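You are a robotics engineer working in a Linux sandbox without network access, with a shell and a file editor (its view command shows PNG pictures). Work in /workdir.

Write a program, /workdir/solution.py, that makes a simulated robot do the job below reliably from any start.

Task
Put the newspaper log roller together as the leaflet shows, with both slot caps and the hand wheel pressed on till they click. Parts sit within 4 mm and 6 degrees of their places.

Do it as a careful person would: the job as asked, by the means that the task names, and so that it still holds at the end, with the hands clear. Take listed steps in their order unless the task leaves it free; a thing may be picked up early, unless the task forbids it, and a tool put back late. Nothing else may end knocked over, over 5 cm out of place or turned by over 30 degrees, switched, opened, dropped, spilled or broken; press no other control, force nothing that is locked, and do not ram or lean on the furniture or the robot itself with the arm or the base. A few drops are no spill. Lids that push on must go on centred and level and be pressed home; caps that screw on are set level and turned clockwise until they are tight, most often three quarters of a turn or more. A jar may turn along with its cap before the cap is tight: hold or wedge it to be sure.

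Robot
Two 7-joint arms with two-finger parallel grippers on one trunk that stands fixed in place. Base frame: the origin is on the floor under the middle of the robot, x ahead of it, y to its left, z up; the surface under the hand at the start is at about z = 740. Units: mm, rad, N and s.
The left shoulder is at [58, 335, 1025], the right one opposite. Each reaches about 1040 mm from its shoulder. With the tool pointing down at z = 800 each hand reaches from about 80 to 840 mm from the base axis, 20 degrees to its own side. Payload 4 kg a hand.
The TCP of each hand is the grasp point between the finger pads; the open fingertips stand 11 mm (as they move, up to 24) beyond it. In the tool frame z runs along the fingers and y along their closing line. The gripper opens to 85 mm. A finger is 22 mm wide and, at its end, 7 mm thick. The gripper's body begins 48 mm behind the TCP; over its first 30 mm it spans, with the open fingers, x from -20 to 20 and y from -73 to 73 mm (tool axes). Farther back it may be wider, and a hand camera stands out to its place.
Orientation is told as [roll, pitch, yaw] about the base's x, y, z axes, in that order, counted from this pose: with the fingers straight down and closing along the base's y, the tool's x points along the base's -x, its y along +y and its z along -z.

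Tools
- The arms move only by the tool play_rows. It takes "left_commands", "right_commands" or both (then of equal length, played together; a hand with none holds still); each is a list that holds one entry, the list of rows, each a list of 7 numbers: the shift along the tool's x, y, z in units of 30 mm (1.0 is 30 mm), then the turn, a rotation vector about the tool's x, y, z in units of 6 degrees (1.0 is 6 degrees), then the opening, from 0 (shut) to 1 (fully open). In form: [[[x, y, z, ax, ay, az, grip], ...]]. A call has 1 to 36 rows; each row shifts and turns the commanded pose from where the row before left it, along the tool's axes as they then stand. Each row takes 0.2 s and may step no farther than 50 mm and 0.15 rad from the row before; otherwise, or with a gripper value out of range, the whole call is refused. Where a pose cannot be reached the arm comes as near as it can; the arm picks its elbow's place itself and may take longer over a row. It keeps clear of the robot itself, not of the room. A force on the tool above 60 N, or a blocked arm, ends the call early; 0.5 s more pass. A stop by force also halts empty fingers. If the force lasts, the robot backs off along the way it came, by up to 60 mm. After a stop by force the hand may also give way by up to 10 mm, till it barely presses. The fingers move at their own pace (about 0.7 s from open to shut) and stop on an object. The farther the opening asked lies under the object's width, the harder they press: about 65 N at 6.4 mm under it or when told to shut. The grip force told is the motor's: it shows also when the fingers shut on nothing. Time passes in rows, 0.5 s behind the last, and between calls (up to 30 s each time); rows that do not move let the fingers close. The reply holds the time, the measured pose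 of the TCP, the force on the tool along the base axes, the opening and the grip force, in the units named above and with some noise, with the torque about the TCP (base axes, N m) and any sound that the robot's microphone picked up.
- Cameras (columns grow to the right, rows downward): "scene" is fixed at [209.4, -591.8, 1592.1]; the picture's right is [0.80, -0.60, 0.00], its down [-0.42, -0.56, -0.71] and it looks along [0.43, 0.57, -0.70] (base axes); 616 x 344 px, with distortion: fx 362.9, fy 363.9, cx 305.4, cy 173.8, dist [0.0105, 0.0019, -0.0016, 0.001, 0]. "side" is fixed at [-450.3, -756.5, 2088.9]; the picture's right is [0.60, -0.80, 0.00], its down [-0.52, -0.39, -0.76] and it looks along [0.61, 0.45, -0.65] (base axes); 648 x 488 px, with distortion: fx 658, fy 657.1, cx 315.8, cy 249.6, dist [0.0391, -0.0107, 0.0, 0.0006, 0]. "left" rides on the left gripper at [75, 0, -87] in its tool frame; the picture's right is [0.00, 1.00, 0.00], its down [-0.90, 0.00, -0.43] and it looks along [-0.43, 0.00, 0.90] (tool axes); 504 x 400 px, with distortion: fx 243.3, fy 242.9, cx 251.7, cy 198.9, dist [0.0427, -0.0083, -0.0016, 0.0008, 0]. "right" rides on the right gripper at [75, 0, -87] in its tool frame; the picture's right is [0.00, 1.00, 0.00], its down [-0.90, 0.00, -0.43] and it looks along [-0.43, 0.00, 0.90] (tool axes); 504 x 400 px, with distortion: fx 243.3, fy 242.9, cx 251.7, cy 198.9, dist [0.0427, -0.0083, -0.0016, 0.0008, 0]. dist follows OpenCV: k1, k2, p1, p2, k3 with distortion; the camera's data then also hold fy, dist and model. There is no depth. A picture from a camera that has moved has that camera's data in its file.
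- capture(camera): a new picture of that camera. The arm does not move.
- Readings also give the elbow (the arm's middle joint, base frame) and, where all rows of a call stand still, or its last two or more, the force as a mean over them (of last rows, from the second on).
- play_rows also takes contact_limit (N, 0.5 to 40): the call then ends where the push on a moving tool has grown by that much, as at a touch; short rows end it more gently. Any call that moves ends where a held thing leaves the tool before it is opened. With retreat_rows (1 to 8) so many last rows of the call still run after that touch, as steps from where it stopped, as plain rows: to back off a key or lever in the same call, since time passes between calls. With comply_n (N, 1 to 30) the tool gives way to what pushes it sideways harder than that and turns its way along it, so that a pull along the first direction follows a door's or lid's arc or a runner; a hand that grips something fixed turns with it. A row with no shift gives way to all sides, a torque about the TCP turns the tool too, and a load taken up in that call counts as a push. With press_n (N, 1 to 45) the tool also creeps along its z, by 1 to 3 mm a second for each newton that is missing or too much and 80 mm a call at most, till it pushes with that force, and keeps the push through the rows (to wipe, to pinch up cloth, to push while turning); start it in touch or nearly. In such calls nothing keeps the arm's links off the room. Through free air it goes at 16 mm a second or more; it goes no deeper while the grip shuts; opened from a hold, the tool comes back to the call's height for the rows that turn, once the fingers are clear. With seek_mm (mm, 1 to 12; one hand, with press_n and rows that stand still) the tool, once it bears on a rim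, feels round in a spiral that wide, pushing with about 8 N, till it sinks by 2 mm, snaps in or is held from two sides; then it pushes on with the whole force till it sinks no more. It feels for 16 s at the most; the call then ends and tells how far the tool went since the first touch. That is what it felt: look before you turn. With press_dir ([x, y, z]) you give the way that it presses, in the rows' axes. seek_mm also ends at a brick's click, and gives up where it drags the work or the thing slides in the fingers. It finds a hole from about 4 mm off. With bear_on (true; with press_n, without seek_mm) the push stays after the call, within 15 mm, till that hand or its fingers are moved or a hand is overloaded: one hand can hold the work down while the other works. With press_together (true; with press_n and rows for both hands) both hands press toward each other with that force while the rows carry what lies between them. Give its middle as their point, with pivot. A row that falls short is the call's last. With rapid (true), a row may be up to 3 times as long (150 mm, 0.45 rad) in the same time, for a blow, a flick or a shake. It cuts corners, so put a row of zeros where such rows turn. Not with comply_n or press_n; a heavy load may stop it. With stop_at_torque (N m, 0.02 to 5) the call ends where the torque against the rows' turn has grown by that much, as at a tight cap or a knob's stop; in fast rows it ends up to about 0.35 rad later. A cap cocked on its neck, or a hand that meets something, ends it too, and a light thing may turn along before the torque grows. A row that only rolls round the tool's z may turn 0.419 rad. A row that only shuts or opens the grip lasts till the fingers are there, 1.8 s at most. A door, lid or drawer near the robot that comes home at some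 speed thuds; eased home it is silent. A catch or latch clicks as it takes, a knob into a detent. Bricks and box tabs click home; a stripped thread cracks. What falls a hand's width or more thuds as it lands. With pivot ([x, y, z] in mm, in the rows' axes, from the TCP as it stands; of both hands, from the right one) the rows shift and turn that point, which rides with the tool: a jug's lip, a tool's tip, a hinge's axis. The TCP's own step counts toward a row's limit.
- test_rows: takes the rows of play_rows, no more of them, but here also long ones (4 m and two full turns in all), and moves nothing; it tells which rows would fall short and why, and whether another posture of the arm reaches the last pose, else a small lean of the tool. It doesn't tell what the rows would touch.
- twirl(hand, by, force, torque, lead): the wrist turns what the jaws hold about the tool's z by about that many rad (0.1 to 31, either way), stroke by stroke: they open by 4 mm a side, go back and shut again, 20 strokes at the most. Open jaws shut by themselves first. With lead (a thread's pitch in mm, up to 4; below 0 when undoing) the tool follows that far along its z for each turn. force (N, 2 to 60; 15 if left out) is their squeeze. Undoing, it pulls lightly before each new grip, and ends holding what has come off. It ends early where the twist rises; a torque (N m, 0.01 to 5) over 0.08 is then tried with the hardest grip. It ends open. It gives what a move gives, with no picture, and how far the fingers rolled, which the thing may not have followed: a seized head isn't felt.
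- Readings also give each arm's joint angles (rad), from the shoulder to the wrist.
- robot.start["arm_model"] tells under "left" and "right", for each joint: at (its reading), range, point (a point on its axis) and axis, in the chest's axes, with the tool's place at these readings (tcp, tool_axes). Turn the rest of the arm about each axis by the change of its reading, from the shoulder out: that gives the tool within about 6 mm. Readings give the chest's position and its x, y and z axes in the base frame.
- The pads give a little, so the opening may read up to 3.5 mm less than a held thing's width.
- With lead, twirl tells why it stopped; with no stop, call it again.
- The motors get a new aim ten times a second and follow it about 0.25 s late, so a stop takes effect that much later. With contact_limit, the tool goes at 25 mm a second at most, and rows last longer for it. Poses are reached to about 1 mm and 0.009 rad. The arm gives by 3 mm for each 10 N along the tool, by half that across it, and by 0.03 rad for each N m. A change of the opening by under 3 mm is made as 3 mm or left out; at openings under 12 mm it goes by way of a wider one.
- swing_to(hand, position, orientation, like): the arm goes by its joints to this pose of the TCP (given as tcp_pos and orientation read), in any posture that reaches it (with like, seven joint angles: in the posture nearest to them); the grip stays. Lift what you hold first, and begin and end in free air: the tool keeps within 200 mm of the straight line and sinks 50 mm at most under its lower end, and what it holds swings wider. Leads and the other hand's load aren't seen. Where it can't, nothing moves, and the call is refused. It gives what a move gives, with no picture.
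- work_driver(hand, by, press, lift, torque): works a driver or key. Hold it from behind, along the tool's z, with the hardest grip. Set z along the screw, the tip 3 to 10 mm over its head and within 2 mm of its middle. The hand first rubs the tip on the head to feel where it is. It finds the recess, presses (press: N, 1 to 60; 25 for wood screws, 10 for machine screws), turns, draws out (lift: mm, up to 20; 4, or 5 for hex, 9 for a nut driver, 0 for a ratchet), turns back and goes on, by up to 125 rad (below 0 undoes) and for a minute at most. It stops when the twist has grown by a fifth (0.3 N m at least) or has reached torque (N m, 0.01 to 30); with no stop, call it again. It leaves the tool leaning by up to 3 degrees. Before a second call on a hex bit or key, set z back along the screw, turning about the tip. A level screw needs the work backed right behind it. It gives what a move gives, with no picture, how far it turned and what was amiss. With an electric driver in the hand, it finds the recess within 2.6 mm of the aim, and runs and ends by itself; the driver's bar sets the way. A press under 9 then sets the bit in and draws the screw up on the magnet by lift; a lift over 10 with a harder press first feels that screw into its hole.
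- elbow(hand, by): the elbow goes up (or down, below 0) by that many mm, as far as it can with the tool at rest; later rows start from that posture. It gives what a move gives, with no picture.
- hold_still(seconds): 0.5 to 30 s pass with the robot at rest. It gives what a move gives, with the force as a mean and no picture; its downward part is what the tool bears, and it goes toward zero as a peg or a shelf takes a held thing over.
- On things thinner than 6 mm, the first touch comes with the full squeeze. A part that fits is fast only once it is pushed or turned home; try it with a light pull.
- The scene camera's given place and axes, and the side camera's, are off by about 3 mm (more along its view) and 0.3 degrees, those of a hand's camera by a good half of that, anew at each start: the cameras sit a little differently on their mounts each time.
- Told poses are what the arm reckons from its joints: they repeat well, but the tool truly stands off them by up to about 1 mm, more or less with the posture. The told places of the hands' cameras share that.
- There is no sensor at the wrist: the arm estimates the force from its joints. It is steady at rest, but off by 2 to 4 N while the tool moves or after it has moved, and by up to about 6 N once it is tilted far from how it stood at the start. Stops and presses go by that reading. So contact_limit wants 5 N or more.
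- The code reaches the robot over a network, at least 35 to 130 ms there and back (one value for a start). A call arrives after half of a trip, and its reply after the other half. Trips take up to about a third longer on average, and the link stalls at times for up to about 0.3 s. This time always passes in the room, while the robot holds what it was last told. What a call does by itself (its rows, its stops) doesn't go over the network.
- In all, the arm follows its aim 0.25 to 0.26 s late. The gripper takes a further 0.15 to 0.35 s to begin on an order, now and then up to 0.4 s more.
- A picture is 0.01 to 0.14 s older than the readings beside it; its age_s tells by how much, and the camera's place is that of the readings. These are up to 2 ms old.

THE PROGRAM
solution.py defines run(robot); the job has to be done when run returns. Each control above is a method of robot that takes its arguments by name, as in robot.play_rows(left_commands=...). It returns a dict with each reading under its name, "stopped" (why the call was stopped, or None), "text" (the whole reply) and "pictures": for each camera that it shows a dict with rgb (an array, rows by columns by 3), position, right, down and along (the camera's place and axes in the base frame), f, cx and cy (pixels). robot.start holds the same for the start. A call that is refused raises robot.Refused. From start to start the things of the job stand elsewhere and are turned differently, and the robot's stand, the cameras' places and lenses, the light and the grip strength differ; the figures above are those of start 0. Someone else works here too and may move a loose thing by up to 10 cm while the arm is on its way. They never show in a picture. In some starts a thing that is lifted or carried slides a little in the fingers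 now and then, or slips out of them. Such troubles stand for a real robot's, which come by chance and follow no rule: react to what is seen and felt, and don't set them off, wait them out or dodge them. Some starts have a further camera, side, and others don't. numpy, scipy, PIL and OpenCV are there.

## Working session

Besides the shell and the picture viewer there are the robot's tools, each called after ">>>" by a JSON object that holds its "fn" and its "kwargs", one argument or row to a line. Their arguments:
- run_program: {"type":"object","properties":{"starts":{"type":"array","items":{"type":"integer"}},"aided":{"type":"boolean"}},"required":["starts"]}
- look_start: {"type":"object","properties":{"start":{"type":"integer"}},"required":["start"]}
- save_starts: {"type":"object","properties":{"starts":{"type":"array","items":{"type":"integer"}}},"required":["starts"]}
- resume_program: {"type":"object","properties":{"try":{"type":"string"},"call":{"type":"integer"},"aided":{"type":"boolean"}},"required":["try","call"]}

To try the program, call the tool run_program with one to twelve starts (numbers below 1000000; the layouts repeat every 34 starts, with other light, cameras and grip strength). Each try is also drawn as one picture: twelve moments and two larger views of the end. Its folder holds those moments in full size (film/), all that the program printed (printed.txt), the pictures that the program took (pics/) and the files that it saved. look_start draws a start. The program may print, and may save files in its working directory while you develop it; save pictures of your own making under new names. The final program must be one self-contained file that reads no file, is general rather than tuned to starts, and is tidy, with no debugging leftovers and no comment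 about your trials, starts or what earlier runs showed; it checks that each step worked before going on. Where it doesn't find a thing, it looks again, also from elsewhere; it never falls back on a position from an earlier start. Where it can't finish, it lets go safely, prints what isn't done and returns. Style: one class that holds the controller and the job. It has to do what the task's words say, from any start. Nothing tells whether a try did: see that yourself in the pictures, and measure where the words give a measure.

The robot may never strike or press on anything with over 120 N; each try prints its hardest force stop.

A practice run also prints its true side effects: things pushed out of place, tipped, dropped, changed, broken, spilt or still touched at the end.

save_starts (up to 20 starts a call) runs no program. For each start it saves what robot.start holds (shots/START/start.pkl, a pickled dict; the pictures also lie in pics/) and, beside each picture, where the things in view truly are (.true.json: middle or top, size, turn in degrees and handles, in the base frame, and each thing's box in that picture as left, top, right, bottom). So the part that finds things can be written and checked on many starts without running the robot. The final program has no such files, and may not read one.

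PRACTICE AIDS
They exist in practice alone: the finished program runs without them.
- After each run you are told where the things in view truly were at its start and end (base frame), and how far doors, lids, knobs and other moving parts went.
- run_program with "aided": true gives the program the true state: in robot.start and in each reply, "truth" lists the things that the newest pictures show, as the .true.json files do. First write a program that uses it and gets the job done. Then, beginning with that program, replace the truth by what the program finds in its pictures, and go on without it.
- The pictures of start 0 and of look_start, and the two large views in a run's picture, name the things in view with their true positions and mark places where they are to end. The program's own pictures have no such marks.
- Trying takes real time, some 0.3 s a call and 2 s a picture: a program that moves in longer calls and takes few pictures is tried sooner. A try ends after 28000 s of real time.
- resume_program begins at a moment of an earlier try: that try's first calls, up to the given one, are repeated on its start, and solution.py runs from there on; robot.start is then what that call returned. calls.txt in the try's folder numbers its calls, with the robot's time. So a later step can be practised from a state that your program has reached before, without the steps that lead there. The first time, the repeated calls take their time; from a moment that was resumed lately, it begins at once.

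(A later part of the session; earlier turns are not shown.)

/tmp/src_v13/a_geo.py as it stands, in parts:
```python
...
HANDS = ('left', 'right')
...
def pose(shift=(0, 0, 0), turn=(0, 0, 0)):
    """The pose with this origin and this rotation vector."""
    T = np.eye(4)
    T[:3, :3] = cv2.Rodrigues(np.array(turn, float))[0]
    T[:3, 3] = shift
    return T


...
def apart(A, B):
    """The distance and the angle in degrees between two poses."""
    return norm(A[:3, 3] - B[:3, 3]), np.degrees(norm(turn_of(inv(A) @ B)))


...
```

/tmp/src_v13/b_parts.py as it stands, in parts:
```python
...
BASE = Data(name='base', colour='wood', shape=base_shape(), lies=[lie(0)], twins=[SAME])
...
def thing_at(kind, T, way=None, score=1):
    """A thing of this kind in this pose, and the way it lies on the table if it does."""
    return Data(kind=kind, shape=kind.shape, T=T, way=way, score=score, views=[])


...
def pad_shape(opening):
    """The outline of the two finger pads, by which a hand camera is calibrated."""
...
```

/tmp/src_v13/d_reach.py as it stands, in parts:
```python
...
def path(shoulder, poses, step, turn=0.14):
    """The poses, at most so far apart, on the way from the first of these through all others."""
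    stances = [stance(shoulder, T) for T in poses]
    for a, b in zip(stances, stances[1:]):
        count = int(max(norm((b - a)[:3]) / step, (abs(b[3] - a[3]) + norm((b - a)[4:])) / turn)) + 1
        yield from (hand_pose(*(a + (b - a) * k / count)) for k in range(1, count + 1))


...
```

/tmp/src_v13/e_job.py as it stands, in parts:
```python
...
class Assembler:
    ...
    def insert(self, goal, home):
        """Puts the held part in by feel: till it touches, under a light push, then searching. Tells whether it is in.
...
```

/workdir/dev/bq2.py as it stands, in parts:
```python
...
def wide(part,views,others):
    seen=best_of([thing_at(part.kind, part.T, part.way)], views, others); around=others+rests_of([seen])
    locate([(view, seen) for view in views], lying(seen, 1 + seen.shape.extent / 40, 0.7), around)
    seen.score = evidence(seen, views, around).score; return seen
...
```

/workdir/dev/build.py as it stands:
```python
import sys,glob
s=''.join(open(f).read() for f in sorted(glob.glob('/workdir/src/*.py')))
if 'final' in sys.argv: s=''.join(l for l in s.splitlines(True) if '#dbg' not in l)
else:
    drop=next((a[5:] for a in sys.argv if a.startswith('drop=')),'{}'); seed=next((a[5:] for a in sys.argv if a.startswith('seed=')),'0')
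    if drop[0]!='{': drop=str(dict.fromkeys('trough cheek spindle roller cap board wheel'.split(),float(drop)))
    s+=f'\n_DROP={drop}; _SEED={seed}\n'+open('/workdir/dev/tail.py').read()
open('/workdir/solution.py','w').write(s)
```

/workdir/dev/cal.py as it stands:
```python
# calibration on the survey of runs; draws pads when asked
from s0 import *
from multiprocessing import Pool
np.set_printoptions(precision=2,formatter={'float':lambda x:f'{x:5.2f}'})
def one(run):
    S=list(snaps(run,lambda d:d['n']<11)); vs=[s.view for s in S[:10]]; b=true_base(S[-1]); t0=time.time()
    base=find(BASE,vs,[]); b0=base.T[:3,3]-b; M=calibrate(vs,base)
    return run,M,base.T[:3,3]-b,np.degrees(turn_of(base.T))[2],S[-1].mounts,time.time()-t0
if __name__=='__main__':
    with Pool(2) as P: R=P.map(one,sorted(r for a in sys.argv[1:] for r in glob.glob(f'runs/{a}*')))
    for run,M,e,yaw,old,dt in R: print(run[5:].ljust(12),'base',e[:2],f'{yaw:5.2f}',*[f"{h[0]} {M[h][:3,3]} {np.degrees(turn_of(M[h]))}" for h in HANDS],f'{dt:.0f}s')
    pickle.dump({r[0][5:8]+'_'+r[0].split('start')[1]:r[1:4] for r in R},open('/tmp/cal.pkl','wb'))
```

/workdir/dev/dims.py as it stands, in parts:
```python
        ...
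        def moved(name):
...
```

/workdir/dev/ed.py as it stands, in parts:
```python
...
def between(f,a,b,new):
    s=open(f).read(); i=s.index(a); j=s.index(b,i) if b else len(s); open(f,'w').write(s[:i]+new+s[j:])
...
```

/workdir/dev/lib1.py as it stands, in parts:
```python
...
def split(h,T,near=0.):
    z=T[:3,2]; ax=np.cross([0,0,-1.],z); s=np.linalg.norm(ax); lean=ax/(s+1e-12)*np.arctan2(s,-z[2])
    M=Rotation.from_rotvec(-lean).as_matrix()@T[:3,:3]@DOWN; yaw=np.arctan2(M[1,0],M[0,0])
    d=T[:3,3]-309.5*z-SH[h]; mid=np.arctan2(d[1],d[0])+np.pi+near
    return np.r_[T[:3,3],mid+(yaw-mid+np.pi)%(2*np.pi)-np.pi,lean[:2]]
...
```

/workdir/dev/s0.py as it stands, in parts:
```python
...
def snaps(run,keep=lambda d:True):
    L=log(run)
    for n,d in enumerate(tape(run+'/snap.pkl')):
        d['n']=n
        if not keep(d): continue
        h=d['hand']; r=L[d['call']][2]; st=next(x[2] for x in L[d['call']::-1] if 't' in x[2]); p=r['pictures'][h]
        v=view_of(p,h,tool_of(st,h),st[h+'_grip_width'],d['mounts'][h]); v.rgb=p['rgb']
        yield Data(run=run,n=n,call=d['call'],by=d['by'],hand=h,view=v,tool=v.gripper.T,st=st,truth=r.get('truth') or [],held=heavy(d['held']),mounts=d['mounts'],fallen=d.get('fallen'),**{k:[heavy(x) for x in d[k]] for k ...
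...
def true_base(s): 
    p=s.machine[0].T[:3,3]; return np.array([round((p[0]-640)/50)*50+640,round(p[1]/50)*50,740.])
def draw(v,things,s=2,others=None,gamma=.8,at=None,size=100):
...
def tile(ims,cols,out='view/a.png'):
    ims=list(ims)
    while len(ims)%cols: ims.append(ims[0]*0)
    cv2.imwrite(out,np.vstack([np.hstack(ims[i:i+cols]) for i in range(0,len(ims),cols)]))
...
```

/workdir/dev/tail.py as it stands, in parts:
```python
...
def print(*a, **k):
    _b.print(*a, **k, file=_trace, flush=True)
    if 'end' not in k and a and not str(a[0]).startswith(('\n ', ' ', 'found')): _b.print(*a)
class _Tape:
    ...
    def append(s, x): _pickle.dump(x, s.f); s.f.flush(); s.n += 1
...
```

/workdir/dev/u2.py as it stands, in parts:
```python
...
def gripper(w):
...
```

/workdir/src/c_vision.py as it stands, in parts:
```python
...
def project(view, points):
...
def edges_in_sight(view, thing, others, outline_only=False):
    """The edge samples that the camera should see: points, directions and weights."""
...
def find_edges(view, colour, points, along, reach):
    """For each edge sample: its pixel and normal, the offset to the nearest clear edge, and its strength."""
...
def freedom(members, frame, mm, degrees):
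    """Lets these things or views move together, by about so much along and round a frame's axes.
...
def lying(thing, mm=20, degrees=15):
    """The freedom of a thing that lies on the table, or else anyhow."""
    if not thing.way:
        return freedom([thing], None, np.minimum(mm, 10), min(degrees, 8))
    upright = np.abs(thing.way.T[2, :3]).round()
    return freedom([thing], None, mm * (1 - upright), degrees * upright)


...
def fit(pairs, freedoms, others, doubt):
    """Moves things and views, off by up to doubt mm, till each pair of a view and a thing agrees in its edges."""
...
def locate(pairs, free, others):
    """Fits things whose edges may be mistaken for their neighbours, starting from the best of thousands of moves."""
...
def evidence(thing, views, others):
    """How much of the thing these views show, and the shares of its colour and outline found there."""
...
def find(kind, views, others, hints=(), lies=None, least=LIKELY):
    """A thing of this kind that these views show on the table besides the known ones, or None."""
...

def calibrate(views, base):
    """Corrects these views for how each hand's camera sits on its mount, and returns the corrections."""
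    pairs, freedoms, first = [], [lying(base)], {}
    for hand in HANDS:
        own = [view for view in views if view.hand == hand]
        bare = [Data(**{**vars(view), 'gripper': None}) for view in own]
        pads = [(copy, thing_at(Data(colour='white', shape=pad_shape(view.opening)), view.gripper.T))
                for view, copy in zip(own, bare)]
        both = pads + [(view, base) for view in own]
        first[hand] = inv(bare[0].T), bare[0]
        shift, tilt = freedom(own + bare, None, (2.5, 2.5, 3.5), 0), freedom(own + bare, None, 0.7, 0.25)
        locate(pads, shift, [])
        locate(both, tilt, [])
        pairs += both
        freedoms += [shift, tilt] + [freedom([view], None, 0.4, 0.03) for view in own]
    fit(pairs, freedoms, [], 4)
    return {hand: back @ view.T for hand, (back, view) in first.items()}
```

```bash
cd /workdir && cat src/e_job.py | sed -n 330,561p
```

```text
        rests = rests_of([part])
        self.scenery += rests
        self.check_load()
        self.lift(straight=bool(rests))
        return True

    def lift(self, straight):
        """Raises the held part; a fallen one may first have to be drawn out from under the machine."""
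        held, rises = self.held, [UP * 25]
        points = np.vstack([hand_points(held.hold.width), carry(held.in_hand, held.shape.points)])
        if not straight and (aside := way_out(held.origin, points, self.machine)).any():
            rises = [UP * 8, aside + UP * 8, aside + UP * 25]
            print('   aside', aside.round()) #dbg
        self.go(*(shifted(held.origin, rise) for rise in rises), step=9)

    def line_up(self, plan, offset):
        """Brings the held part before its goal, so far to the side; returns the tool's pose with the part at home."""
        goal, drift, fingers = plan.goal, SAME, hand_points(plan.hold.width)
        before = -goal.way * (goal.depth + 7)
        waiting = before - goal.stand_off * goal.T[:3, 0]
        aside = offset[0] * goal.T[:3, 0] + offset[1] * np.cross(goal.T[:3, 0], goal.way)

        def home():
            tool = drift @ shifted(goal.T, aside) @ plan.twin @ inv(self.held.in_hand)
            halfway = shifted(tool, before / 2)
            if not reaches(plan.shoulder, halfway) or clearance(fingers, [halfway], self.things()) < -3:
                raise RuntimeError(f'the {goal.kind.name} has turned too far in the fingers')
            return tool

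        self.travel(shifted(home(), waiting + UP * 25))
        drift = self.measure_load()
        for _ in range(3):
            self.go(shifted(home(), waiting), step=10, contact_limit=14)
            drift = self.measure_load()
            if np.less(apart(self.tool(), shifted(home(), waiting)), (1.5, 1)).all():
                break
        self.go(shifted(home(), before), step=10)
        return home()

    def beyond(self, home, way):
        return (self.tool() - home)[:3, 3] @ way

    def insert(self, goal, home):
        """Puts the held part in by feel: till it touches, under a light push, then searching. Tells whether it is in.

        A cheek would turn between the pads in a search.
        """
        way = goal.way

        def inside():
            self.check_load()
            return goal.lie or -8 < -self.beyond(home, way) < goal.let_go + min((goal.depth - goal.let_go) / 2, 7)

        self.move(shifted(home, way * (-goal.let_go or 10)), step=3, contact_limit=8)
        print('\n   inserted', bool(self.state['stopped']), (self.tool() - home)[:3, 3].round(1), self.reading('wrist_force'), self.state.get('heard')) #dbg
        for rows, search in [(6, {})] + [(2, dict(seek_mm=4))] * (goal.kind is not CHEEK):
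            if not inside():
                stopped = self.play([SAME] * rows, press_n=10, press_dir=(home[:3, :3].T @ way).tolist(), **search)
                self.aims[self.hand] = shifted(self.tool(), way * (0 if stopped else 5))
                print('   sought' if search else '   pushed', (self.tool() - home)[:3, 3].round(1), self.reading('wrist_force'), self.state.get('heard'), (self.state['stopped'] or '')[30:70]) #dbg
        return inside()

    def press(self, home, way, slack):
        """Pushes on step by step till it clicks, or till the force or the way beyond home has grown too great."""
        for _ in range(14):
            spent = self.beyond(home, way) > slack or way @ self.reading('wrist_force') < -48
            if self.clicked or spent or self.move(shifted(self.aims[self.hand], way * 4), step=2):
                break
            print('   pressed', round(self.beyond(home, way), 1), self.reading('wrist_force'), self.state.get('heard'), (self.state['stopped'] or '')[:50]) #dbg

    def draw_back(self, home, way):
        """Draws the gripped part back to its home: the cheeks have play in their sockets, and lean when pushed."""
        middle = max(self.beyond(home, way) - 4.5, 0)
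        for _ in range(5):
            print('   beyond', round(self.beyond(home, way), 1), self.reading('wrist_force')) #dbg
            if (rest := self.beyond(home, way) - middle) < 0.7:
                break
            self.move(shifted(self.aims[self.hand], -way * np.clip(rest, 1.5, 3)), step=1.5)

    def true_up(self, goal, way, off):
        """Grips the part at this goal anew, which has been pushed about so far along the way, and draws it back."""
        self.use(goal.plan.hand)
        self.travel(shifted(goal.home, UP * 70))
        self.jaws(goal.plan.hold.width + 16)
        self.go(shifted(goal.home, way * off + UP * 25), shifted(goal.home, way * off), step=10, contact_limit=12)
        self.jaws(goal.plan.hold.shut)
        self.draw_back(goal.home, way)
        self.release()

    def push_home(self, goal):
        """Presses a part that slides in the grip home with the shut fingertips, on the middle of its back."""
        shoulder, middle, way = self.shoulders[self.hand], goal.T[:3, 3], goal.way
        back = middle + way * ((carry(goal.T, np.vstack(goal.kind.shape.body)) - middle) @ way).min()
        tool = hand_pose(*back + UP * 25, stance(shoulder, goal.home)[3], *0.3 * np.cross(way, UP)[:2])
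        tool = within_reach(shoulder, tool)
        tips = carry(tool, box((-9, 9), (-7, 7), (tip_reach(0),)))
        tool = shifted(tool, back - tips[tips @ way > (tips @ way).max() - 1.5].mean(0))
        self.jaws(0)
        self.travel(shifted(tool, UP * 60 - way * 15))
        self.go(shifted(tool, -way * 15), step=10, contact_limit=12)
        self.move(shifted(tool, way * 10), step=3, contact_limit=8)
        self.press(tool, way, 12)
        self.move(shifted(tool, -way * 15), step=5)
        self.draw_off()
        if goal.kind is WHEEL and self.clicked:
            self.true_up(goal, way, 3.5)

    def place(self, plan):
        """Puts the held part in its place, lets go of it, and makes sure that it has clicked or sits right."""
        goal, way, self.clicked = plan.goal, plan.goal.way, False
        for offset in ATTEMPTS:
            home = self.line_up(plan, offset)
            goal.plan, goal.home = plan, home
            if self.insert(goal, home):
                break
            self.go(shifted(self.tool(), -way * (goal.depth + 12)), step=5)
            self.held.doubtful = True
        else:
            raise RuntimeError(f'the {goal.kind.name} does not go in')
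        if goal.click:
            self.press(home, way, goal.click)
        if goal.click or goal.let_go:
            self.move(shifted(home, way * min(self.beyond(home, way), -goal.let_go or np.inf)), step=3)
        if goal.kind is WHEEL and self.clicked:
            self.draw_back(home, way)
        print('   eased', (self.tool() - home)[:3, 3].round(1), self.reading('wrist_force')) #dbg
        self.loose.append(part := settled(goal.kind, goal.T) if goal.lie else thing_at(goal.kind, goal.T))
        self.release(plan.hold.width)
        if goal.click and not self.clicked:
            self.push_home(goal)
        if not (goal.lie or self.accept(part, goal, stance(plan.shoulder, home)[3])):
            self.loose.pop()
            self.fallen[goal.kind.name] = landings(goal)
            raise RuntimeError(f'the {goal.kind.name} does not sit right')

    def draw_off(self):
        """Lifts the hand clear of what lies between its fingers, and opens them wide."""
        for rise, step in ((25, 9), (45, 40)):
            if self.aims[self.hand][2, 3] < TABLE + 250:
                self.go(within_reach(self.shoulders[self.hand], shifted(self.aims[self.hand], UP * rise)), step=step)
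        self.jaws(OPEN)

    def release(self, width=0):
        self.jaws(max(self.reading('grip_width'), width) + 5)
        self.held = None
        self.draw_off()

    def set_down(self):
        """Puts the held part back where it lay, or on a free spot of the table if it would not go back there easily."""
        held, shoulder, spots = self.held, self.shoulders[self.hand], [self.held.spots[0][0]]
        if held.kind is CHEEK or not held.spots[0][1]:
            spots = [goal.T for goal in self.stopovers(thing_at(held.kind, self.tool() @ held.in_hand))]
        tools = np.array([T @ np.array(held.kind.twins) @ inv(held.in_hand) for T in spots])
        efforts = effort(shoulder, held.hold.width, tools, UP * 25)
        best = np.unravel_index(efforts.argmin(), efforts.shape)
        tool = tools[best] if np.isfinite(efforts[best]) else held.origin
        held.spots.append((spots[best[0]], None))
        self.travel(shifted(tool, UP * 35))
        self.move(shifted(tool, UP * 15), shifted(tool, UP * -5), step=4, contact_limit=8)

    def let_go(self):
        """Frees the hand, and notes where its part may be found."""
        if self.held:
            self.fallen[self.held.kind.name] = self.held.spots
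            if self.holding():
                self.set_down()
        self.release()

    def recover(self, goal):
        """Lets go and looks where everything is now. A part may have dropped right into its place."""
        self.let_go()
        self.park()
        self.account_for_parts(self.survey())
        for part in self.loose:
            if part.kind is goal.kind and in_place(part, goal.T, 20):
                self.accept(part, goal, np.pi / 2 if self.hand == 'left' else -np.pi / 2)

    def fit_part(self, goal):
        """Brings a part to its place, and starts afresh from a new look whenever something goes wrong."""
        done, lost, setbacks, self.clicked = len(self.machine), False, 0, False
        for attempt in range(24):
            try:
                if lost:
                    self.recover(goal)
                    lost, setbacks = False, setbacks + 1
                elif self.pick(plan := self.choose(goal, anew=setbacks % 5 == 4), wary=setbacks > 1):
                    self.place(plan)
                    setbacks = 0
                else:
                    lost = attempt % 4 == 3
            except (RuntimeError, self.robot.Refused) as trouble:
                print(f'{trouble}; looking again')
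                print(' TROUBLE', self.state['t'], self.state['stopped'], self.state.get('heard'), self.reading('grip_width'), len(self.robot.log)) #dbg
                lost = True
            if len(self.machine) > done:
                return
        raise RuntimeError(f'the {goal.kind.name} could not be fitted')

    def stand_down(self):
        """Leaves both hands empty and clear of everything."""
        try:
            self.let_go()
            self.park()
        except (RuntimeError, self.robot.Refused):
            self.jaws(OPEN)
            self.move(shifted(self.tool(), UP * 100), contact_limit=20)

    def run(self):
        try:
            self.take_stock()
            base = self.machine[0].T
            goals = [Data(**{**vars(step), 'T': base @ step.T, 'way': base[:3, :3] @ step.way}) for step in STEPS]
            for goal in goals:
                self.fit_part(goal)
            *_, right_cap, left_cap, _, wheel = goals
            for cap in (right_cap, left_cap):
                self.true_up(cap, wheel.way, 0)
            print('The log roller is put together.')
        except Exception as trouble:
            import traceback; print(' ' + traceback.format_exc()) #dbg
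            left = [f'fitting the {step.kind.name}' for step in STEPS[max(len(self.machine) - 1, 0):]]
            print(f'Stopped: {trouble}. Not done: {", ".join(left or ["setting the cheeks upright"])}.')
        self.let_go() #dbg
        for x, y, yaw, tilt in ((-60, 0, 180, 20), (-20, -100, 180, 15), (-20, 100, 180, 15), (0, -150, 270, 5)): #dbg
            T = turned(2, yaw) @ turned(1, tilt) @ DOWN #dbg
            self.travel(within_reach(self.shoulders[self.hand], shifted(T, self.machine[0].T[:3, 3] + (x, y, 310) - carry(T, CAMERA)))) #dbg
            self.look() #dbg
        self.stand_down()


def run(robot):
    Assembler(robot).run()
```

```bash
cd /workdir && export OMP_NUM_THREADS=1 OPENBLAS_NUM_THREADS=1; cat > dev/c194.py <<'E'
from s0 import *
np.set_printoptions(precision=2)
run=glob.glob(f'runs/{sys.argv[1]}*')[0]
S=list(snaps(run,lambda d:d['n']<11)); vs=[s.view for s in S[:10]]; b=true_base(S[-1])
base=find(BASE,vs,[]); print('first',base.T[:3,3]-b, base.score, [t for t in S[-1].truth if 'base' in t['name']])
ims=[]
for v in vs: ims.append(draw(v,[base],s=1))
M=calibrate(vs,base); print(base.T[:3,3]-b)
for v in vs: 
    bare=Data(**{**vars(v),'gripper':None})
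    im=draw(v,[base],s=1)
    pad=thing_at(Data(colour='white', shape=pad_shape(v.opening)), v.gripper.T)
    P,_,_=edges_in_sight(bare,pad,[])
    for u in project(v,P): cv2.circle(im,tuple(np.round(u*16).astype(int)),8,(0,255,0),-1,cv2.LINE_AA,4)
    ims.append(im)
tile(ims[10:],4)
print([round(evidence(base,[v],[]).score,2) for v in vs])
E
python3 dev/c194.py 044_start194; grep -m6 -n "drift" runs/044_start194/printed.txt
```

```text
first [4.67 7.08 0.  ] 0.48013204976813556 []
[2.77 5.46 0.  ]
[np.float64(0.9), np.float64(0.71), np.float64(0.79), np.float64(0.9), np.float64(0.41), np.float64(0.81), np.float64(0.65), np.float64(0.7), np.float64(0.75), np.float64(0.52)]
```

View /workdir/view/a.png

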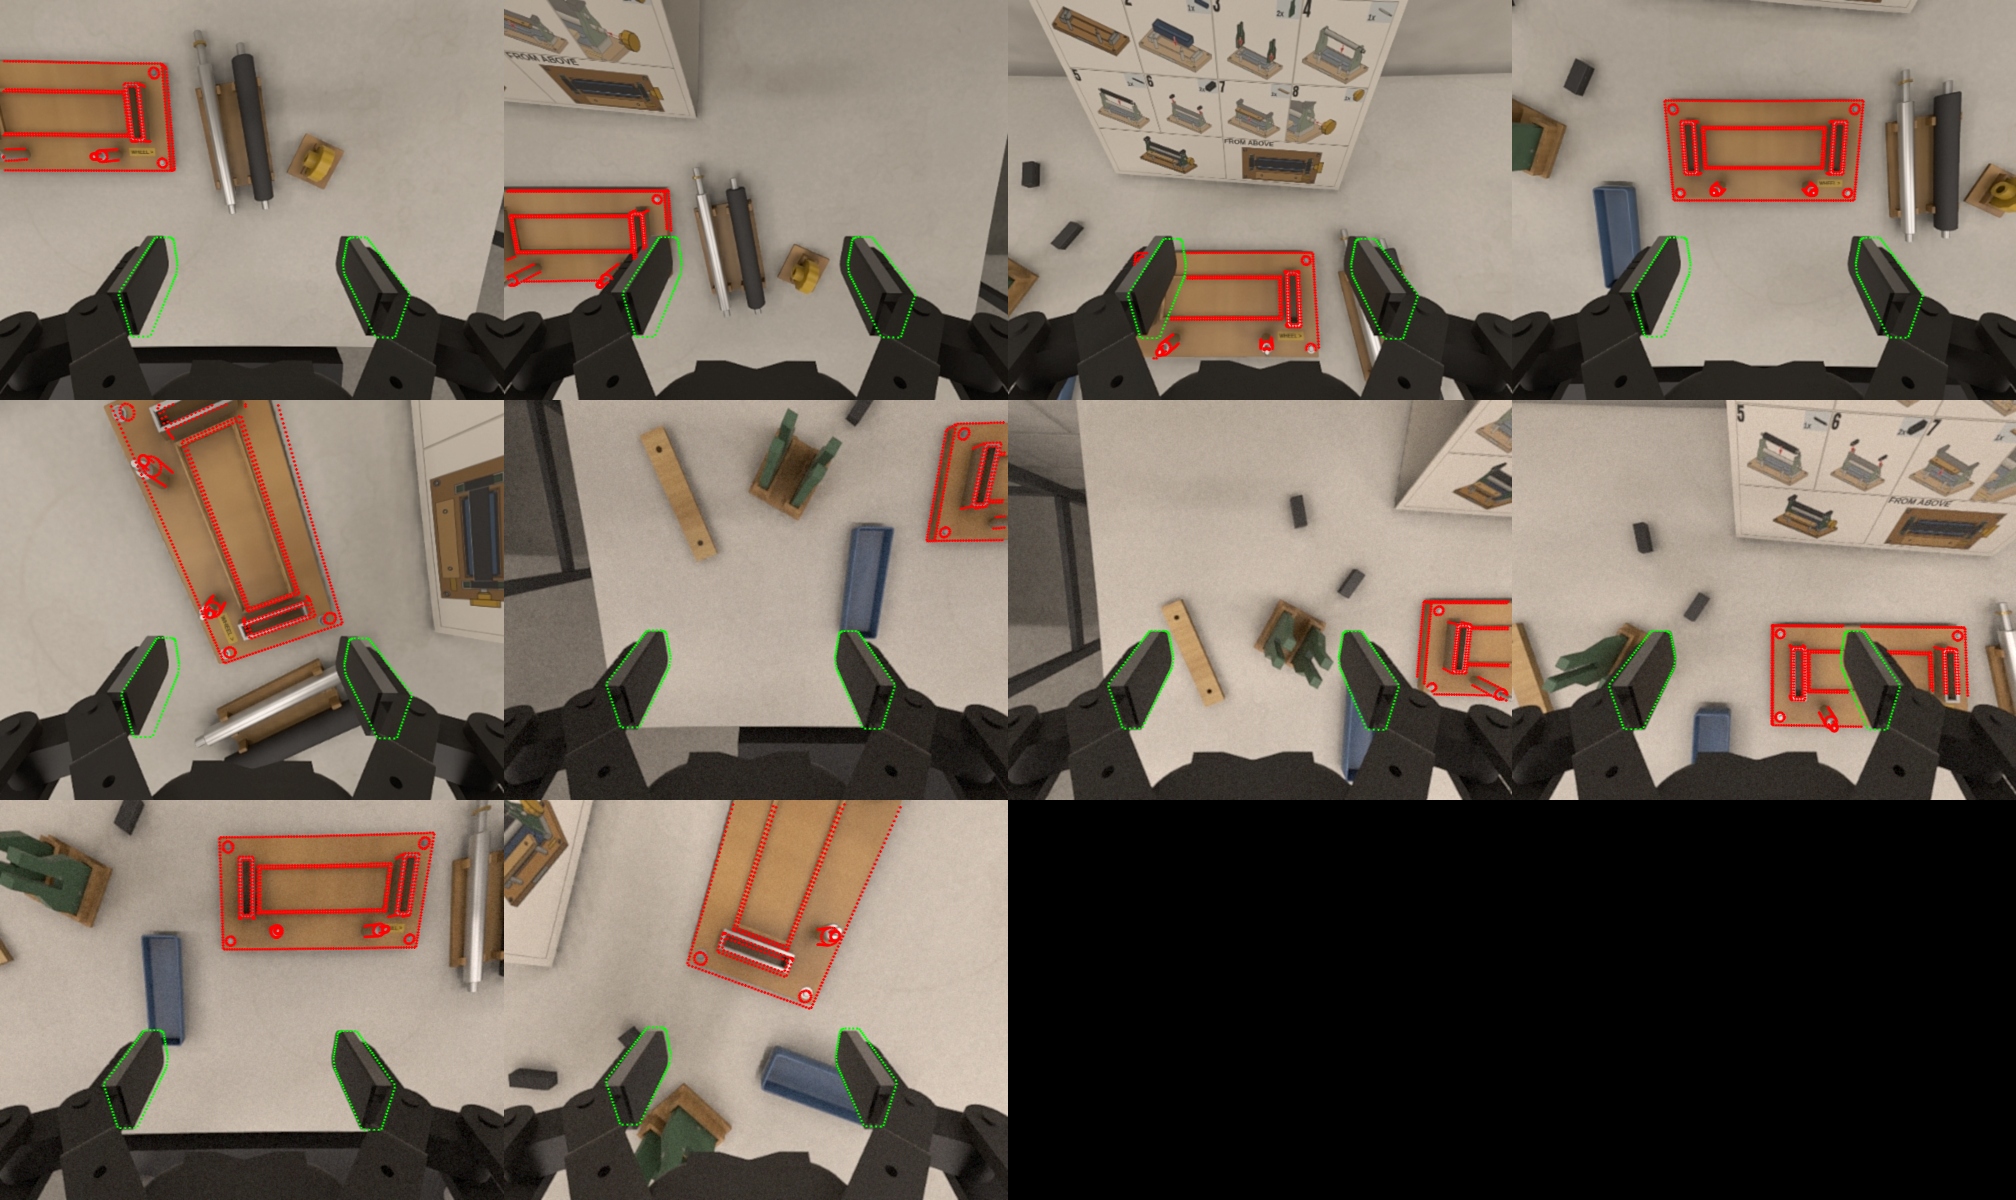

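```bash
cd /workdir && export OMP_NUM_THREADS=1 OPENBLAS_NUM_THREADS=1; grep -n "def pad_shape" -A14 src/b_parts.py; cat > dev/c194.py <<'E'
from s0 import *
np.set_printoptions(precision=2)
run=glob.glob(f'runs/{sys.argv[1]}*')[0]
S=list(snaps(run,lambda d:d['n']<11)); vs=[s.view for s in S[:10]]; b=true_base(S[-1])
base=find(BASE,vs,[]); print('first',base.T[:3,3]-b, base.score)
for hand in HANDS:
  for sig in ((2.5,2.5,3.5),(3.5,3.5,4.5)):
    own=[Data(**vars(v)) for v in vs if v.hand==hand]
    bare = [Data(**{**vars(view), 'gripper': None}) for view in own]
    pads = [(copy, thing_at(Data(colour='white', shape=pad_shape(view.opening)), view.gripper.T)) for view, copy in zip(own, bare)]
    shift=freedom(own + bare, None, sig, 0)
    def q(): 
        o=[]
        for v,t in pads:
            P,A_,w=edges_in_sight(v,t,[]); _,_,off,st=find_edges(v,'white',P,A_,2.5); o.append((w*np.clip((st-2.5)/4,0,1)*np.clip(2-abs(off),0,1)).sum()/w.sum())
        return np.mean(o)
    print(hand,q())
    for k in range(3):
        locate(pads,shift,[]); print('  ',shift.moved[:3],q())
E
python3 dev/c194.py 044_start194
```

```text
190:def pad_shape(opening):
191-    """The outline of the two finger pads, by which a hand camera is calibrated."""
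192-    tip, sides = tip_reach(opening), np.array([0.1, 7.2]) + opening / 2
193-    pads = shape([np.vstack([box((-11, 11), s * sides, (tip - 37.5, tip - 3.5)), box((-7.5, 7.5), s * sides, (tip,))])
194-                  for s in (1, -1)], step=1.5)
195-    pads.smooth[:] = True
196-    pads.weight *= pads.points[:, 2] > tip - 36
197-    return pads
198-
first [4.67 7.08 0.  ] 0.48013204976813556
left 0.13388753349483673
   [ 2.79  3.58 -1.95] 0.499741464033722
   [ 2.79  3.58 -2.2 ] 0.5115664214476993
   [ 2.77  3.61 -2.43] 0.512916416946769
left 0.13388753349483673
   [ 2.8   3.52 -1.93] 0.4997263872393264
   [ 2.8   3.57 -2.19] 0.5120287489140338
   [ 2.77  3.58 -2.24] 0.5127471251884894
right 0.3864499250017416
   [ 0.52 -0.75 -1.65] 0.6464986865751503
   [ 0.53 -0.74 -1.65] 0.64971276194316
   [ 0.54 -0.74 -1.66] 0.6500785414632166
right 0.3864499250017416
   [ 0.52 -0.74 -1.65] 0.6458031601270039
   [ 0.55 -0.77 -1.71] 0.6506288152834458
   [ 0.52 -0.73 -1.61] 0.6482662635401616
```

```bash
cd /workdir && export OMP_NUM_THREADS=1 OPENBLAS_NUM_THREADS=1; cp -r src /tmp/src_v14; ls -d runs/04[0-5]* | wc -l; ls runs/*/snap.pkl | wc -l; time python3 dev/cal.py 040 042 043 044 045 > /tmp/cal_old.txt; cat dev/ed.py
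```

```text
51
184
def sub(f,a,b,n=1):
    s=open(f).read(); assert s.count(a)>=1,(f,a); open(f,'w').write(s.replace(a,b,n))
def between(f,a,b,new):
    s=open(f).read(); i=s.index(a); j=s.index(b,i) if b else len(s); open(f,'w').write(s[:i]+new+s[j:])
A,B,C,D,J=[f'/workdir/src/{n}.py' for n in('a_geo','b_parts','c_vision','d_reach','e_job')]
real	2m52.816s
user	5m11.614s
sys	0m1.618s
```

```bash
cd /workdir && export OMP_NUM_THREADS=1 OPENBLAS_NUM_THREADS=1; python3 - <<'E'
import sys; sys.path.insert(0,'dev')
from ed import *
between(C,'def calibrate(',None,'''def calibrate(views, base):
    """Corrects these views for how each hand's camera sits on its mount, and returns the corrections."""
    freedoms, tilts, first = [lying(base)], [], {}
    for hand in HANDS:
        own = [view for view in views if view.hand == hand]
        bare = [Data(**{**vars(view), 'gripper': None}) for view in own]
        pads = [(copy, thing_at(Data(colour='white', shape=pad_shape(view.opening)), view.gripper.T))
                for view, copy in zip(own, bare)]
        first[hand] = inv(bare[0].T), bare[0]
        shift, tilt = freedom(own + bare, None, (2.5, 2.5, 3.5), 0), freedom(own + bare, None, 0.7, 0.25)
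        locate(pads, shift, [])
        tilts.append((pads + [(view, base) for view in own], tilt))
        freedoms += [shift, tilt] + [freedom([view], None, 0.4, 0.03) for view in own]
    fit([(view, base) for view in views], freedoms[:1], [], 10)
    for pairs, tilt in tilts:
        locate(pairs, tilt, [])
    fit([pair for pairs, _ in tilts for pair in pairs], freedoms, [], 4)
    return {hand: back @ view.T for hand, (back, view) in first.items()}
''')
E
python3 dev/cal.py 044_start194
cat > dev/cal2.py <<'E'
# calibration under injected mount errors: old against new
from s0 import *
from multiprocessing import Pool
np.set_printoptions(precision=2,formatter={'float':lambda x:f'{x:5.2f}'})
new=calibrate
s=open('/tmp/src_v14/c_vision.py').read(); exec(s[s.index('def calibrate('):]); old=calibrate
def one(run):
    S=list(snaps(run,lambda d:d['n']<11)); vs=[s.view for s in S[:10]]; b=true_base(S[-1])
    base=find(BASE,vs,[]); M=new(vs,base); b0=base.T[:3,3]-b
    rng=np.random.default_rng(int(run.split('start')[1])); out=[]
    for k in range(2):
        E={h:pose(rng.normal(0,1,3)*(2.3,2.3,3.5),np.radians(rng.normal(0,.25,3))) for h in HANDS}
        row=[]
        given=[Data(**{**vars(v),'T':v.T@inv(E[v.hand])}) for v in vs]; b1=find(BASE,given,[])
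        for f in (old,new):
            if b1 is None: row.append((99,99,99)); continue
            g=[Data(**vars(v)) for v in given]; bb=Data(**vars(b1)); N=f(g,bb)
            row.append((max(apart(N[h],E[h])[0] for h in HANDS),max(apart(N[h],E[h])[1] for h in HANDS),norm(bb.T[:3,3]-base.T[:3,3])))
        out.append(row)
    print(run[5:],b0,*[np.array(r).ravel() for r in out],flush=True)
    return out
if __name__=='__main__':
    with Pool(2) as P: R=np.array(P.map(one,sorted(r for a in sys.argv[1:] for r in glob.glob(f'runs/{a}*')),1)).reshape(-1,2,3)
    print('bad old/new',(R[:,:,0]>1).sum(0),(R[:,:,2]>1).sum(0),len(R)); print(np.median(R,0))
E
time python3 dev/cal2.py 044 045
```

```text
044_start194 base [ 2.42  4.02]  0.03 l [ 2.84  3.83 -2.70] [ 0.14 -0.13 -0.15] r [ 0.57  1.49  0.06] [ 0.83 -0.54 -0.04] 7s
044_start187 [-0.67  1.15  0.00] [ 0.62  0.24  1.24  0.60  0.23  1.23] [ 1.06  0.54  2.94  0.50  0.08  0.29]
044_start186 [-0.13  0.01  0.00] [ 0.52  0.09  0.30  0.52  0.09  0.31] [ 0.54  0.17  0.97  0.56  0.18  0.71]
044_start188 [ 0.82  0.12 -0.00] [ 0.93  0.57  3.75  0.68  0.42  2.77] [ 0.56  0.36  2.37  0.72  0.09  0.32]
044_start189 [-0.67 -0.24  0.00] [ 0.24  0.04  0.23  0.26  0.03  0.20] [ 0.30  0.06  0.22  0.37  0.09  0.00]
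044_start190 [-0.12  0.54  0.00] [ 0.90  0.51  3.07  0.67  0.32  1.96] [ 1.09  0.63  3.99  0.98  0.41  2.58]
044_start191 [-0.90 -0.09  0.00] [ 0.39  0.05  0.05  0.35  0.06  0.22] [ 0.36  0.09  0.40  0.34  0.08  0.30]
044_start192 [ 0.19  0.18 -0.00] [ 0.22  0.11  0.72  0.17  0.09  0.60] [ 0.20  0.11  0.71  0.30  0.14  0.93]
044_start193 [ 0.48  0.54 -0.00] [ 1.47  0.68  3.79  0.65  0.44  2.63] [ 0.25  0.04  0.07  0.15  0.07  0.32]
044_start194 [ 2.42  4.02  0.00] [ 2.29  0.11  0.76  2.32  0.11  0.57] [ 2.85  0.58  3.52  2.42  0.47  2.63]
044_start195 [-0.18  0.72  0.00] [ 0.64  0.30  1.52  0.20  0.03  0.18] [ 0.69  0.39  2.29  0.18  0.05  0.27]
045_start196 [ 0.92  0.51 -0.00] [ 1.32  0.50  3.12  0.90  0.43  2.38] [ 0.63  0.17  0.42  0.65  0.11  0.27]
045_start197 [ 0.34 -0.37  0.00] [ 0.81  0.55  3.24  0.29  0.20  1.30] [ 0.82  0.46  2.99  0.29  0.07  0.42]
045_start198 [-0.89 -0.03  0.00] [ 0.50  0.08  0.27  0.36  0.04  0.30] [ 0.24  0.14  0.93  0.26  0.08  0.54]
045_start199 [-0.07  0.82 -0.00] [ 0.53  0.27  1.58  0.24  0.07  0.27] [ 0.92  0.44  2.10  0.27  0.07  0.21]
045_start200 [ 1.90  0.59  0.00] [ 0.85  0.37  2.30  0.27  0.07  0.39] [ 0.43  0.13  0.60  0.37  0.11  0.40]
045_start201 [ 0.48 -0.30  0.00] [ 0.47  0.07  0.05  0.48  0.09  0.13] [ 1.25  0.62  3.29  1.14  0.57  3.00]
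045_start202 [-0.88  0.15  0.00] [ 0.79  0.44  2.83  0.58  0.26  1.84] [ 0.80  0.43  2.60  0.27  0.16  1.04]
045_start203 [ 0.40  1.03  0.00] [ 0.33  0.11  0.47  0.38  0.06  0.08] [ 0.37  0.08  0.31  0.36  0.07  0.20]
045_start204 [-0.16 -0.18 -0.00] [ 0.31  0.08  0.37  0.33  0.08  0.30] [ 0.35  0.05  0.27  0.47  0.14  0.97]
045_start205 [ 0.11  0.00  0.00] [ 0.18  0.07  0.30  0.22  0.08  0.41] [ 0.96  0.51  2.50  0.83  0.44  2.13]
bad old/new [7 3] [20 12] 40
[[ 0.59  0.21  1.10]
 [ 0.37  0.09  0.41]]
real	3m38.047s
user	7m4.017s
sys	0m0.819s
```

```bash
cd /workdir && export OMP_NUM_THREADS=1 OPENBLAS_NUM_THREADS=1; python3 - <<'E'
import sys; sys.path.insert(0,'dev')
from ed import *
between(C,'def calibrate(',None,'''def calibrate(views, base):
    """Corrects these views for how each hand's camera sits on its mount, and returns the corrections.

    Each view is first laid on the base by itself; the last fit hands that turn over to the mounts and the base.
    """
    pairs, freedoms, first = [(view, base) for view in views], [lying(base)], {}
    for hand in HANDS:
        own = [view for view in views if view.hand == hand]
        bare = [Data(**{**vars(view), 'gripper': None}) for view in own]
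        pads = [(copy, thing_at(Data(colour='white', shape=pad_shape(view.opening)), view.gripper.T))
                for view, copy in zip(own, bare)]
        first[hand] = inv(bare[0].T), bare[0]
        freedoms += [freedom(own + bare, None, 0, 0.25), freedom(own + bare, None, (2.5, 2.5, 3.5), 0)]
        locate(pads, freedoms[-1], [])
        pairs += pads
    fit(pairs[:len(views)], freedoms[:1], [], 10)
    for view in views:
        locate([(view, base)], wide := freedom([view], None, 1, (0.5, 0.5, 0.25)), [])
        freedoms.append(Data(**{**vars(freedom([view], None, 0.4, 0.03)), 'moved': wide.moved}))
    fit(pairs, freedoms, [], 2.5)
    return {hand: back @ view.T for hand, (back, view) in first.items()}
''')
E
time python3 dev/cal2.py 044 045
```

```text
044_start187 [-0.68  1.14  0.00] [ 0.68  0.24  1.29  0.46  0.15  0.58] [ 1.08  0.52  2.91  0.54  0.09  0.19]
044_start186 [-0.30 -0.17  0.00] [ 0.51  0.09  0.24  0.56  0.07  0.12] [ 0.56  0.23  1.25  0.37  0.08  0.31]
044_start188 [ 0.18 -0.73 -0.00] [ 1.83  0.88  6.26  0.91  0.12  0.76] [ 0.75  0.26  1.81  1.13  0.11  0.18]
044_start189 [-0.73 -0.18  0.00] [ 0.28  0.04  0.26  0.28  0.03  0.19] [ 0.26  0.04  0.20  0.33  0.05  0.08]
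044_start190 [ 0.06  0.44  0.00] [ 0.97  0.47  2.97  0.64  0.11  0.21] [ 1.20  0.67  4.40  0.58  0.16  0.25]
044_start191 [-0.77 -0.15  0.00] [ 0.40  0.06  0.05  0.38  0.08  0.22] [ 0.67  0.34  2.12  0.38  0.10  0.08]
044_start192 [-0.07 -0.16  0.00] [ 0.32  0.06  0.25  0.36  0.06  0.14] [ 0.31  0.06  0.20  0.35  0.07  0.33]
044_start193 [ 0.39  0.62 -0.00] [ 1.55  0.72  4.14  0.15  0.03  0.23] [ 0.22  0.05  0.06  0.18  0.06  0.23]
044_start194 [-0.34  1.55  0.00] [ 0.70  0.38  2.26  0.49  0.06  0.19] [ 1.33  0.75  4.71  0.31  0.09  0.43]
044_start195 [-0.20  0.69  0.00] [ 0.63  0.31  1.62  0.24  0.04  0.10] [ 0.64  0.35  2.23  0.22  0.04  0.11]
045_start196 [ 0.88  0.50 -0.00] [ 1.21  0.41  2.91  0.72  0.10  0.06] [ 0.60  0.13  0.37  0.68  0.10  0.13]
045_start197 [ 0.16 -0.53  0.00] [ 0.71  0.56  3.56  0.25  0.05  0.39] [ 0.69  0.58  3.78  0.29  0.04  0.33]
045_start198 [-0.95  0.05  0.00] [ 0.51  0.05  0.30  0.39  0.04  0.42] [ 0.27  0.13  0.90  0.34  0.06  0.48]
045_start199 [-0.18  0.84 -0.00] [ 0.58  0.28  1.67  0.16  0.09  0.43] [ 0.71  0.35  1.66  0.18  0.07  0.17]
045_start200 [-0.66 -0.48  0.00] [ 0.92  0.44  2.80  0.47  0.12  0.28] [ 0.51  0.30  2.09  0.36  0.04  0.00]
045_start201 [ 0.32 -0.38  0.00] [ 0.55  0.06  0.11  0.60  0.06  0.14] [ 1.26  0.61  3.13  0.50  0.06  0.09]
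045_start202 [-0.97  0.08  0.00] [ 0.80  0.44  2.89  0.68  0.14  0.31] [ 0.70  0.19  0.60  0.72  0.17  0.27]
045_start203 [ 0.36  1.02  0.00] [ 0.33  0.10  0.37  0.45  0.09  0.08] [ 0.43  0.09  0.37  0.53  0.09  0.14]
045_start204 [-0.01 -0.28 -0.00] [ 0.25  0.06  0.26  0.25  0.11  0.36] [ 0.30  0.05  0.19  0.31  0.05  0.04]
045_start205 [ 0.13 -0.02  0.00] [ 0.31  0.10  0.39  0.23  0.06  0.21] [ 0.92  0.50  2.49  0.17  0.06  0.24]
bad old/new [7 1] [23  0] 40
[[ 0.63  0.27  1.64]
 [ 0.38  0.07  0.21]]
real	3m42.010s
user	7m4.838s
sys	0m0.798s
```

```bash
cd /workdir && export OMP_NUM_THREADS=1 OPENBLAS_NUM_THREADS=1; python3 dev/cal.py 040 042 043 044 045 > /tmp/cal_new.txt; python3 - <<'E'
import re,numpy as np
for f in ('old','new'):
    R=[(l.split()[0],np.array(list(map(float,re.findall(r'-?\d+\.\d+',l))))) for l in open(f'/tmp/cal_{f}.txt')]
    X=np.array([r[1] for r in R]); e=np.hypot(X[:,0],X[:,1])
    print(f,len(X),'mean',X.mean(0).round(2),'\n std',X.std(0).round(2),'\n base err',np.sort(e)[-6:].round(1),[R[i][0] for i in np.argsort(e)[-3:]])
E
```

```text
old 50 mean [ 0.29  0.61 -0.01  0.27  0.55 -1.23  0.03 -0.02 -0.02 -0.06  0.11 -1.03
  0.08  0.01 -0.01] 
 std [0.92 0.96 0.06 0.97 1.34 2.31 0.18 0.14 0.12 1.18 1.34 2.07 0.16 0.16
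 0.11] 
 base err [1.9 2.1 2.3 2.3 2.8 6.1] ['040_start167', '045_start199', '044_start194']
new 50 mean [-0.16  0.14  0.02  0.17  0.39 -1.17 -0.06  0.03 -0.01 -0.12  0.02 -1.01
  0.02  0.08 -0.02] 
 std [0.62 0.56 0.06 0.95 1.31 2.31 0.14 0.11 0.11 1.03 1.24 2.11 0.12 0.15
 0.11] 
 base err [1.3 1.3 1.5 1.5 1.5 1.6] ['043_start180', '042_start176', '044_start194']
```

```bash
cd /workdir && cp -r src /tmp/src_v15 && python3 dev/build.py && python3 -c "import solution"
```

```text
(no output)
```

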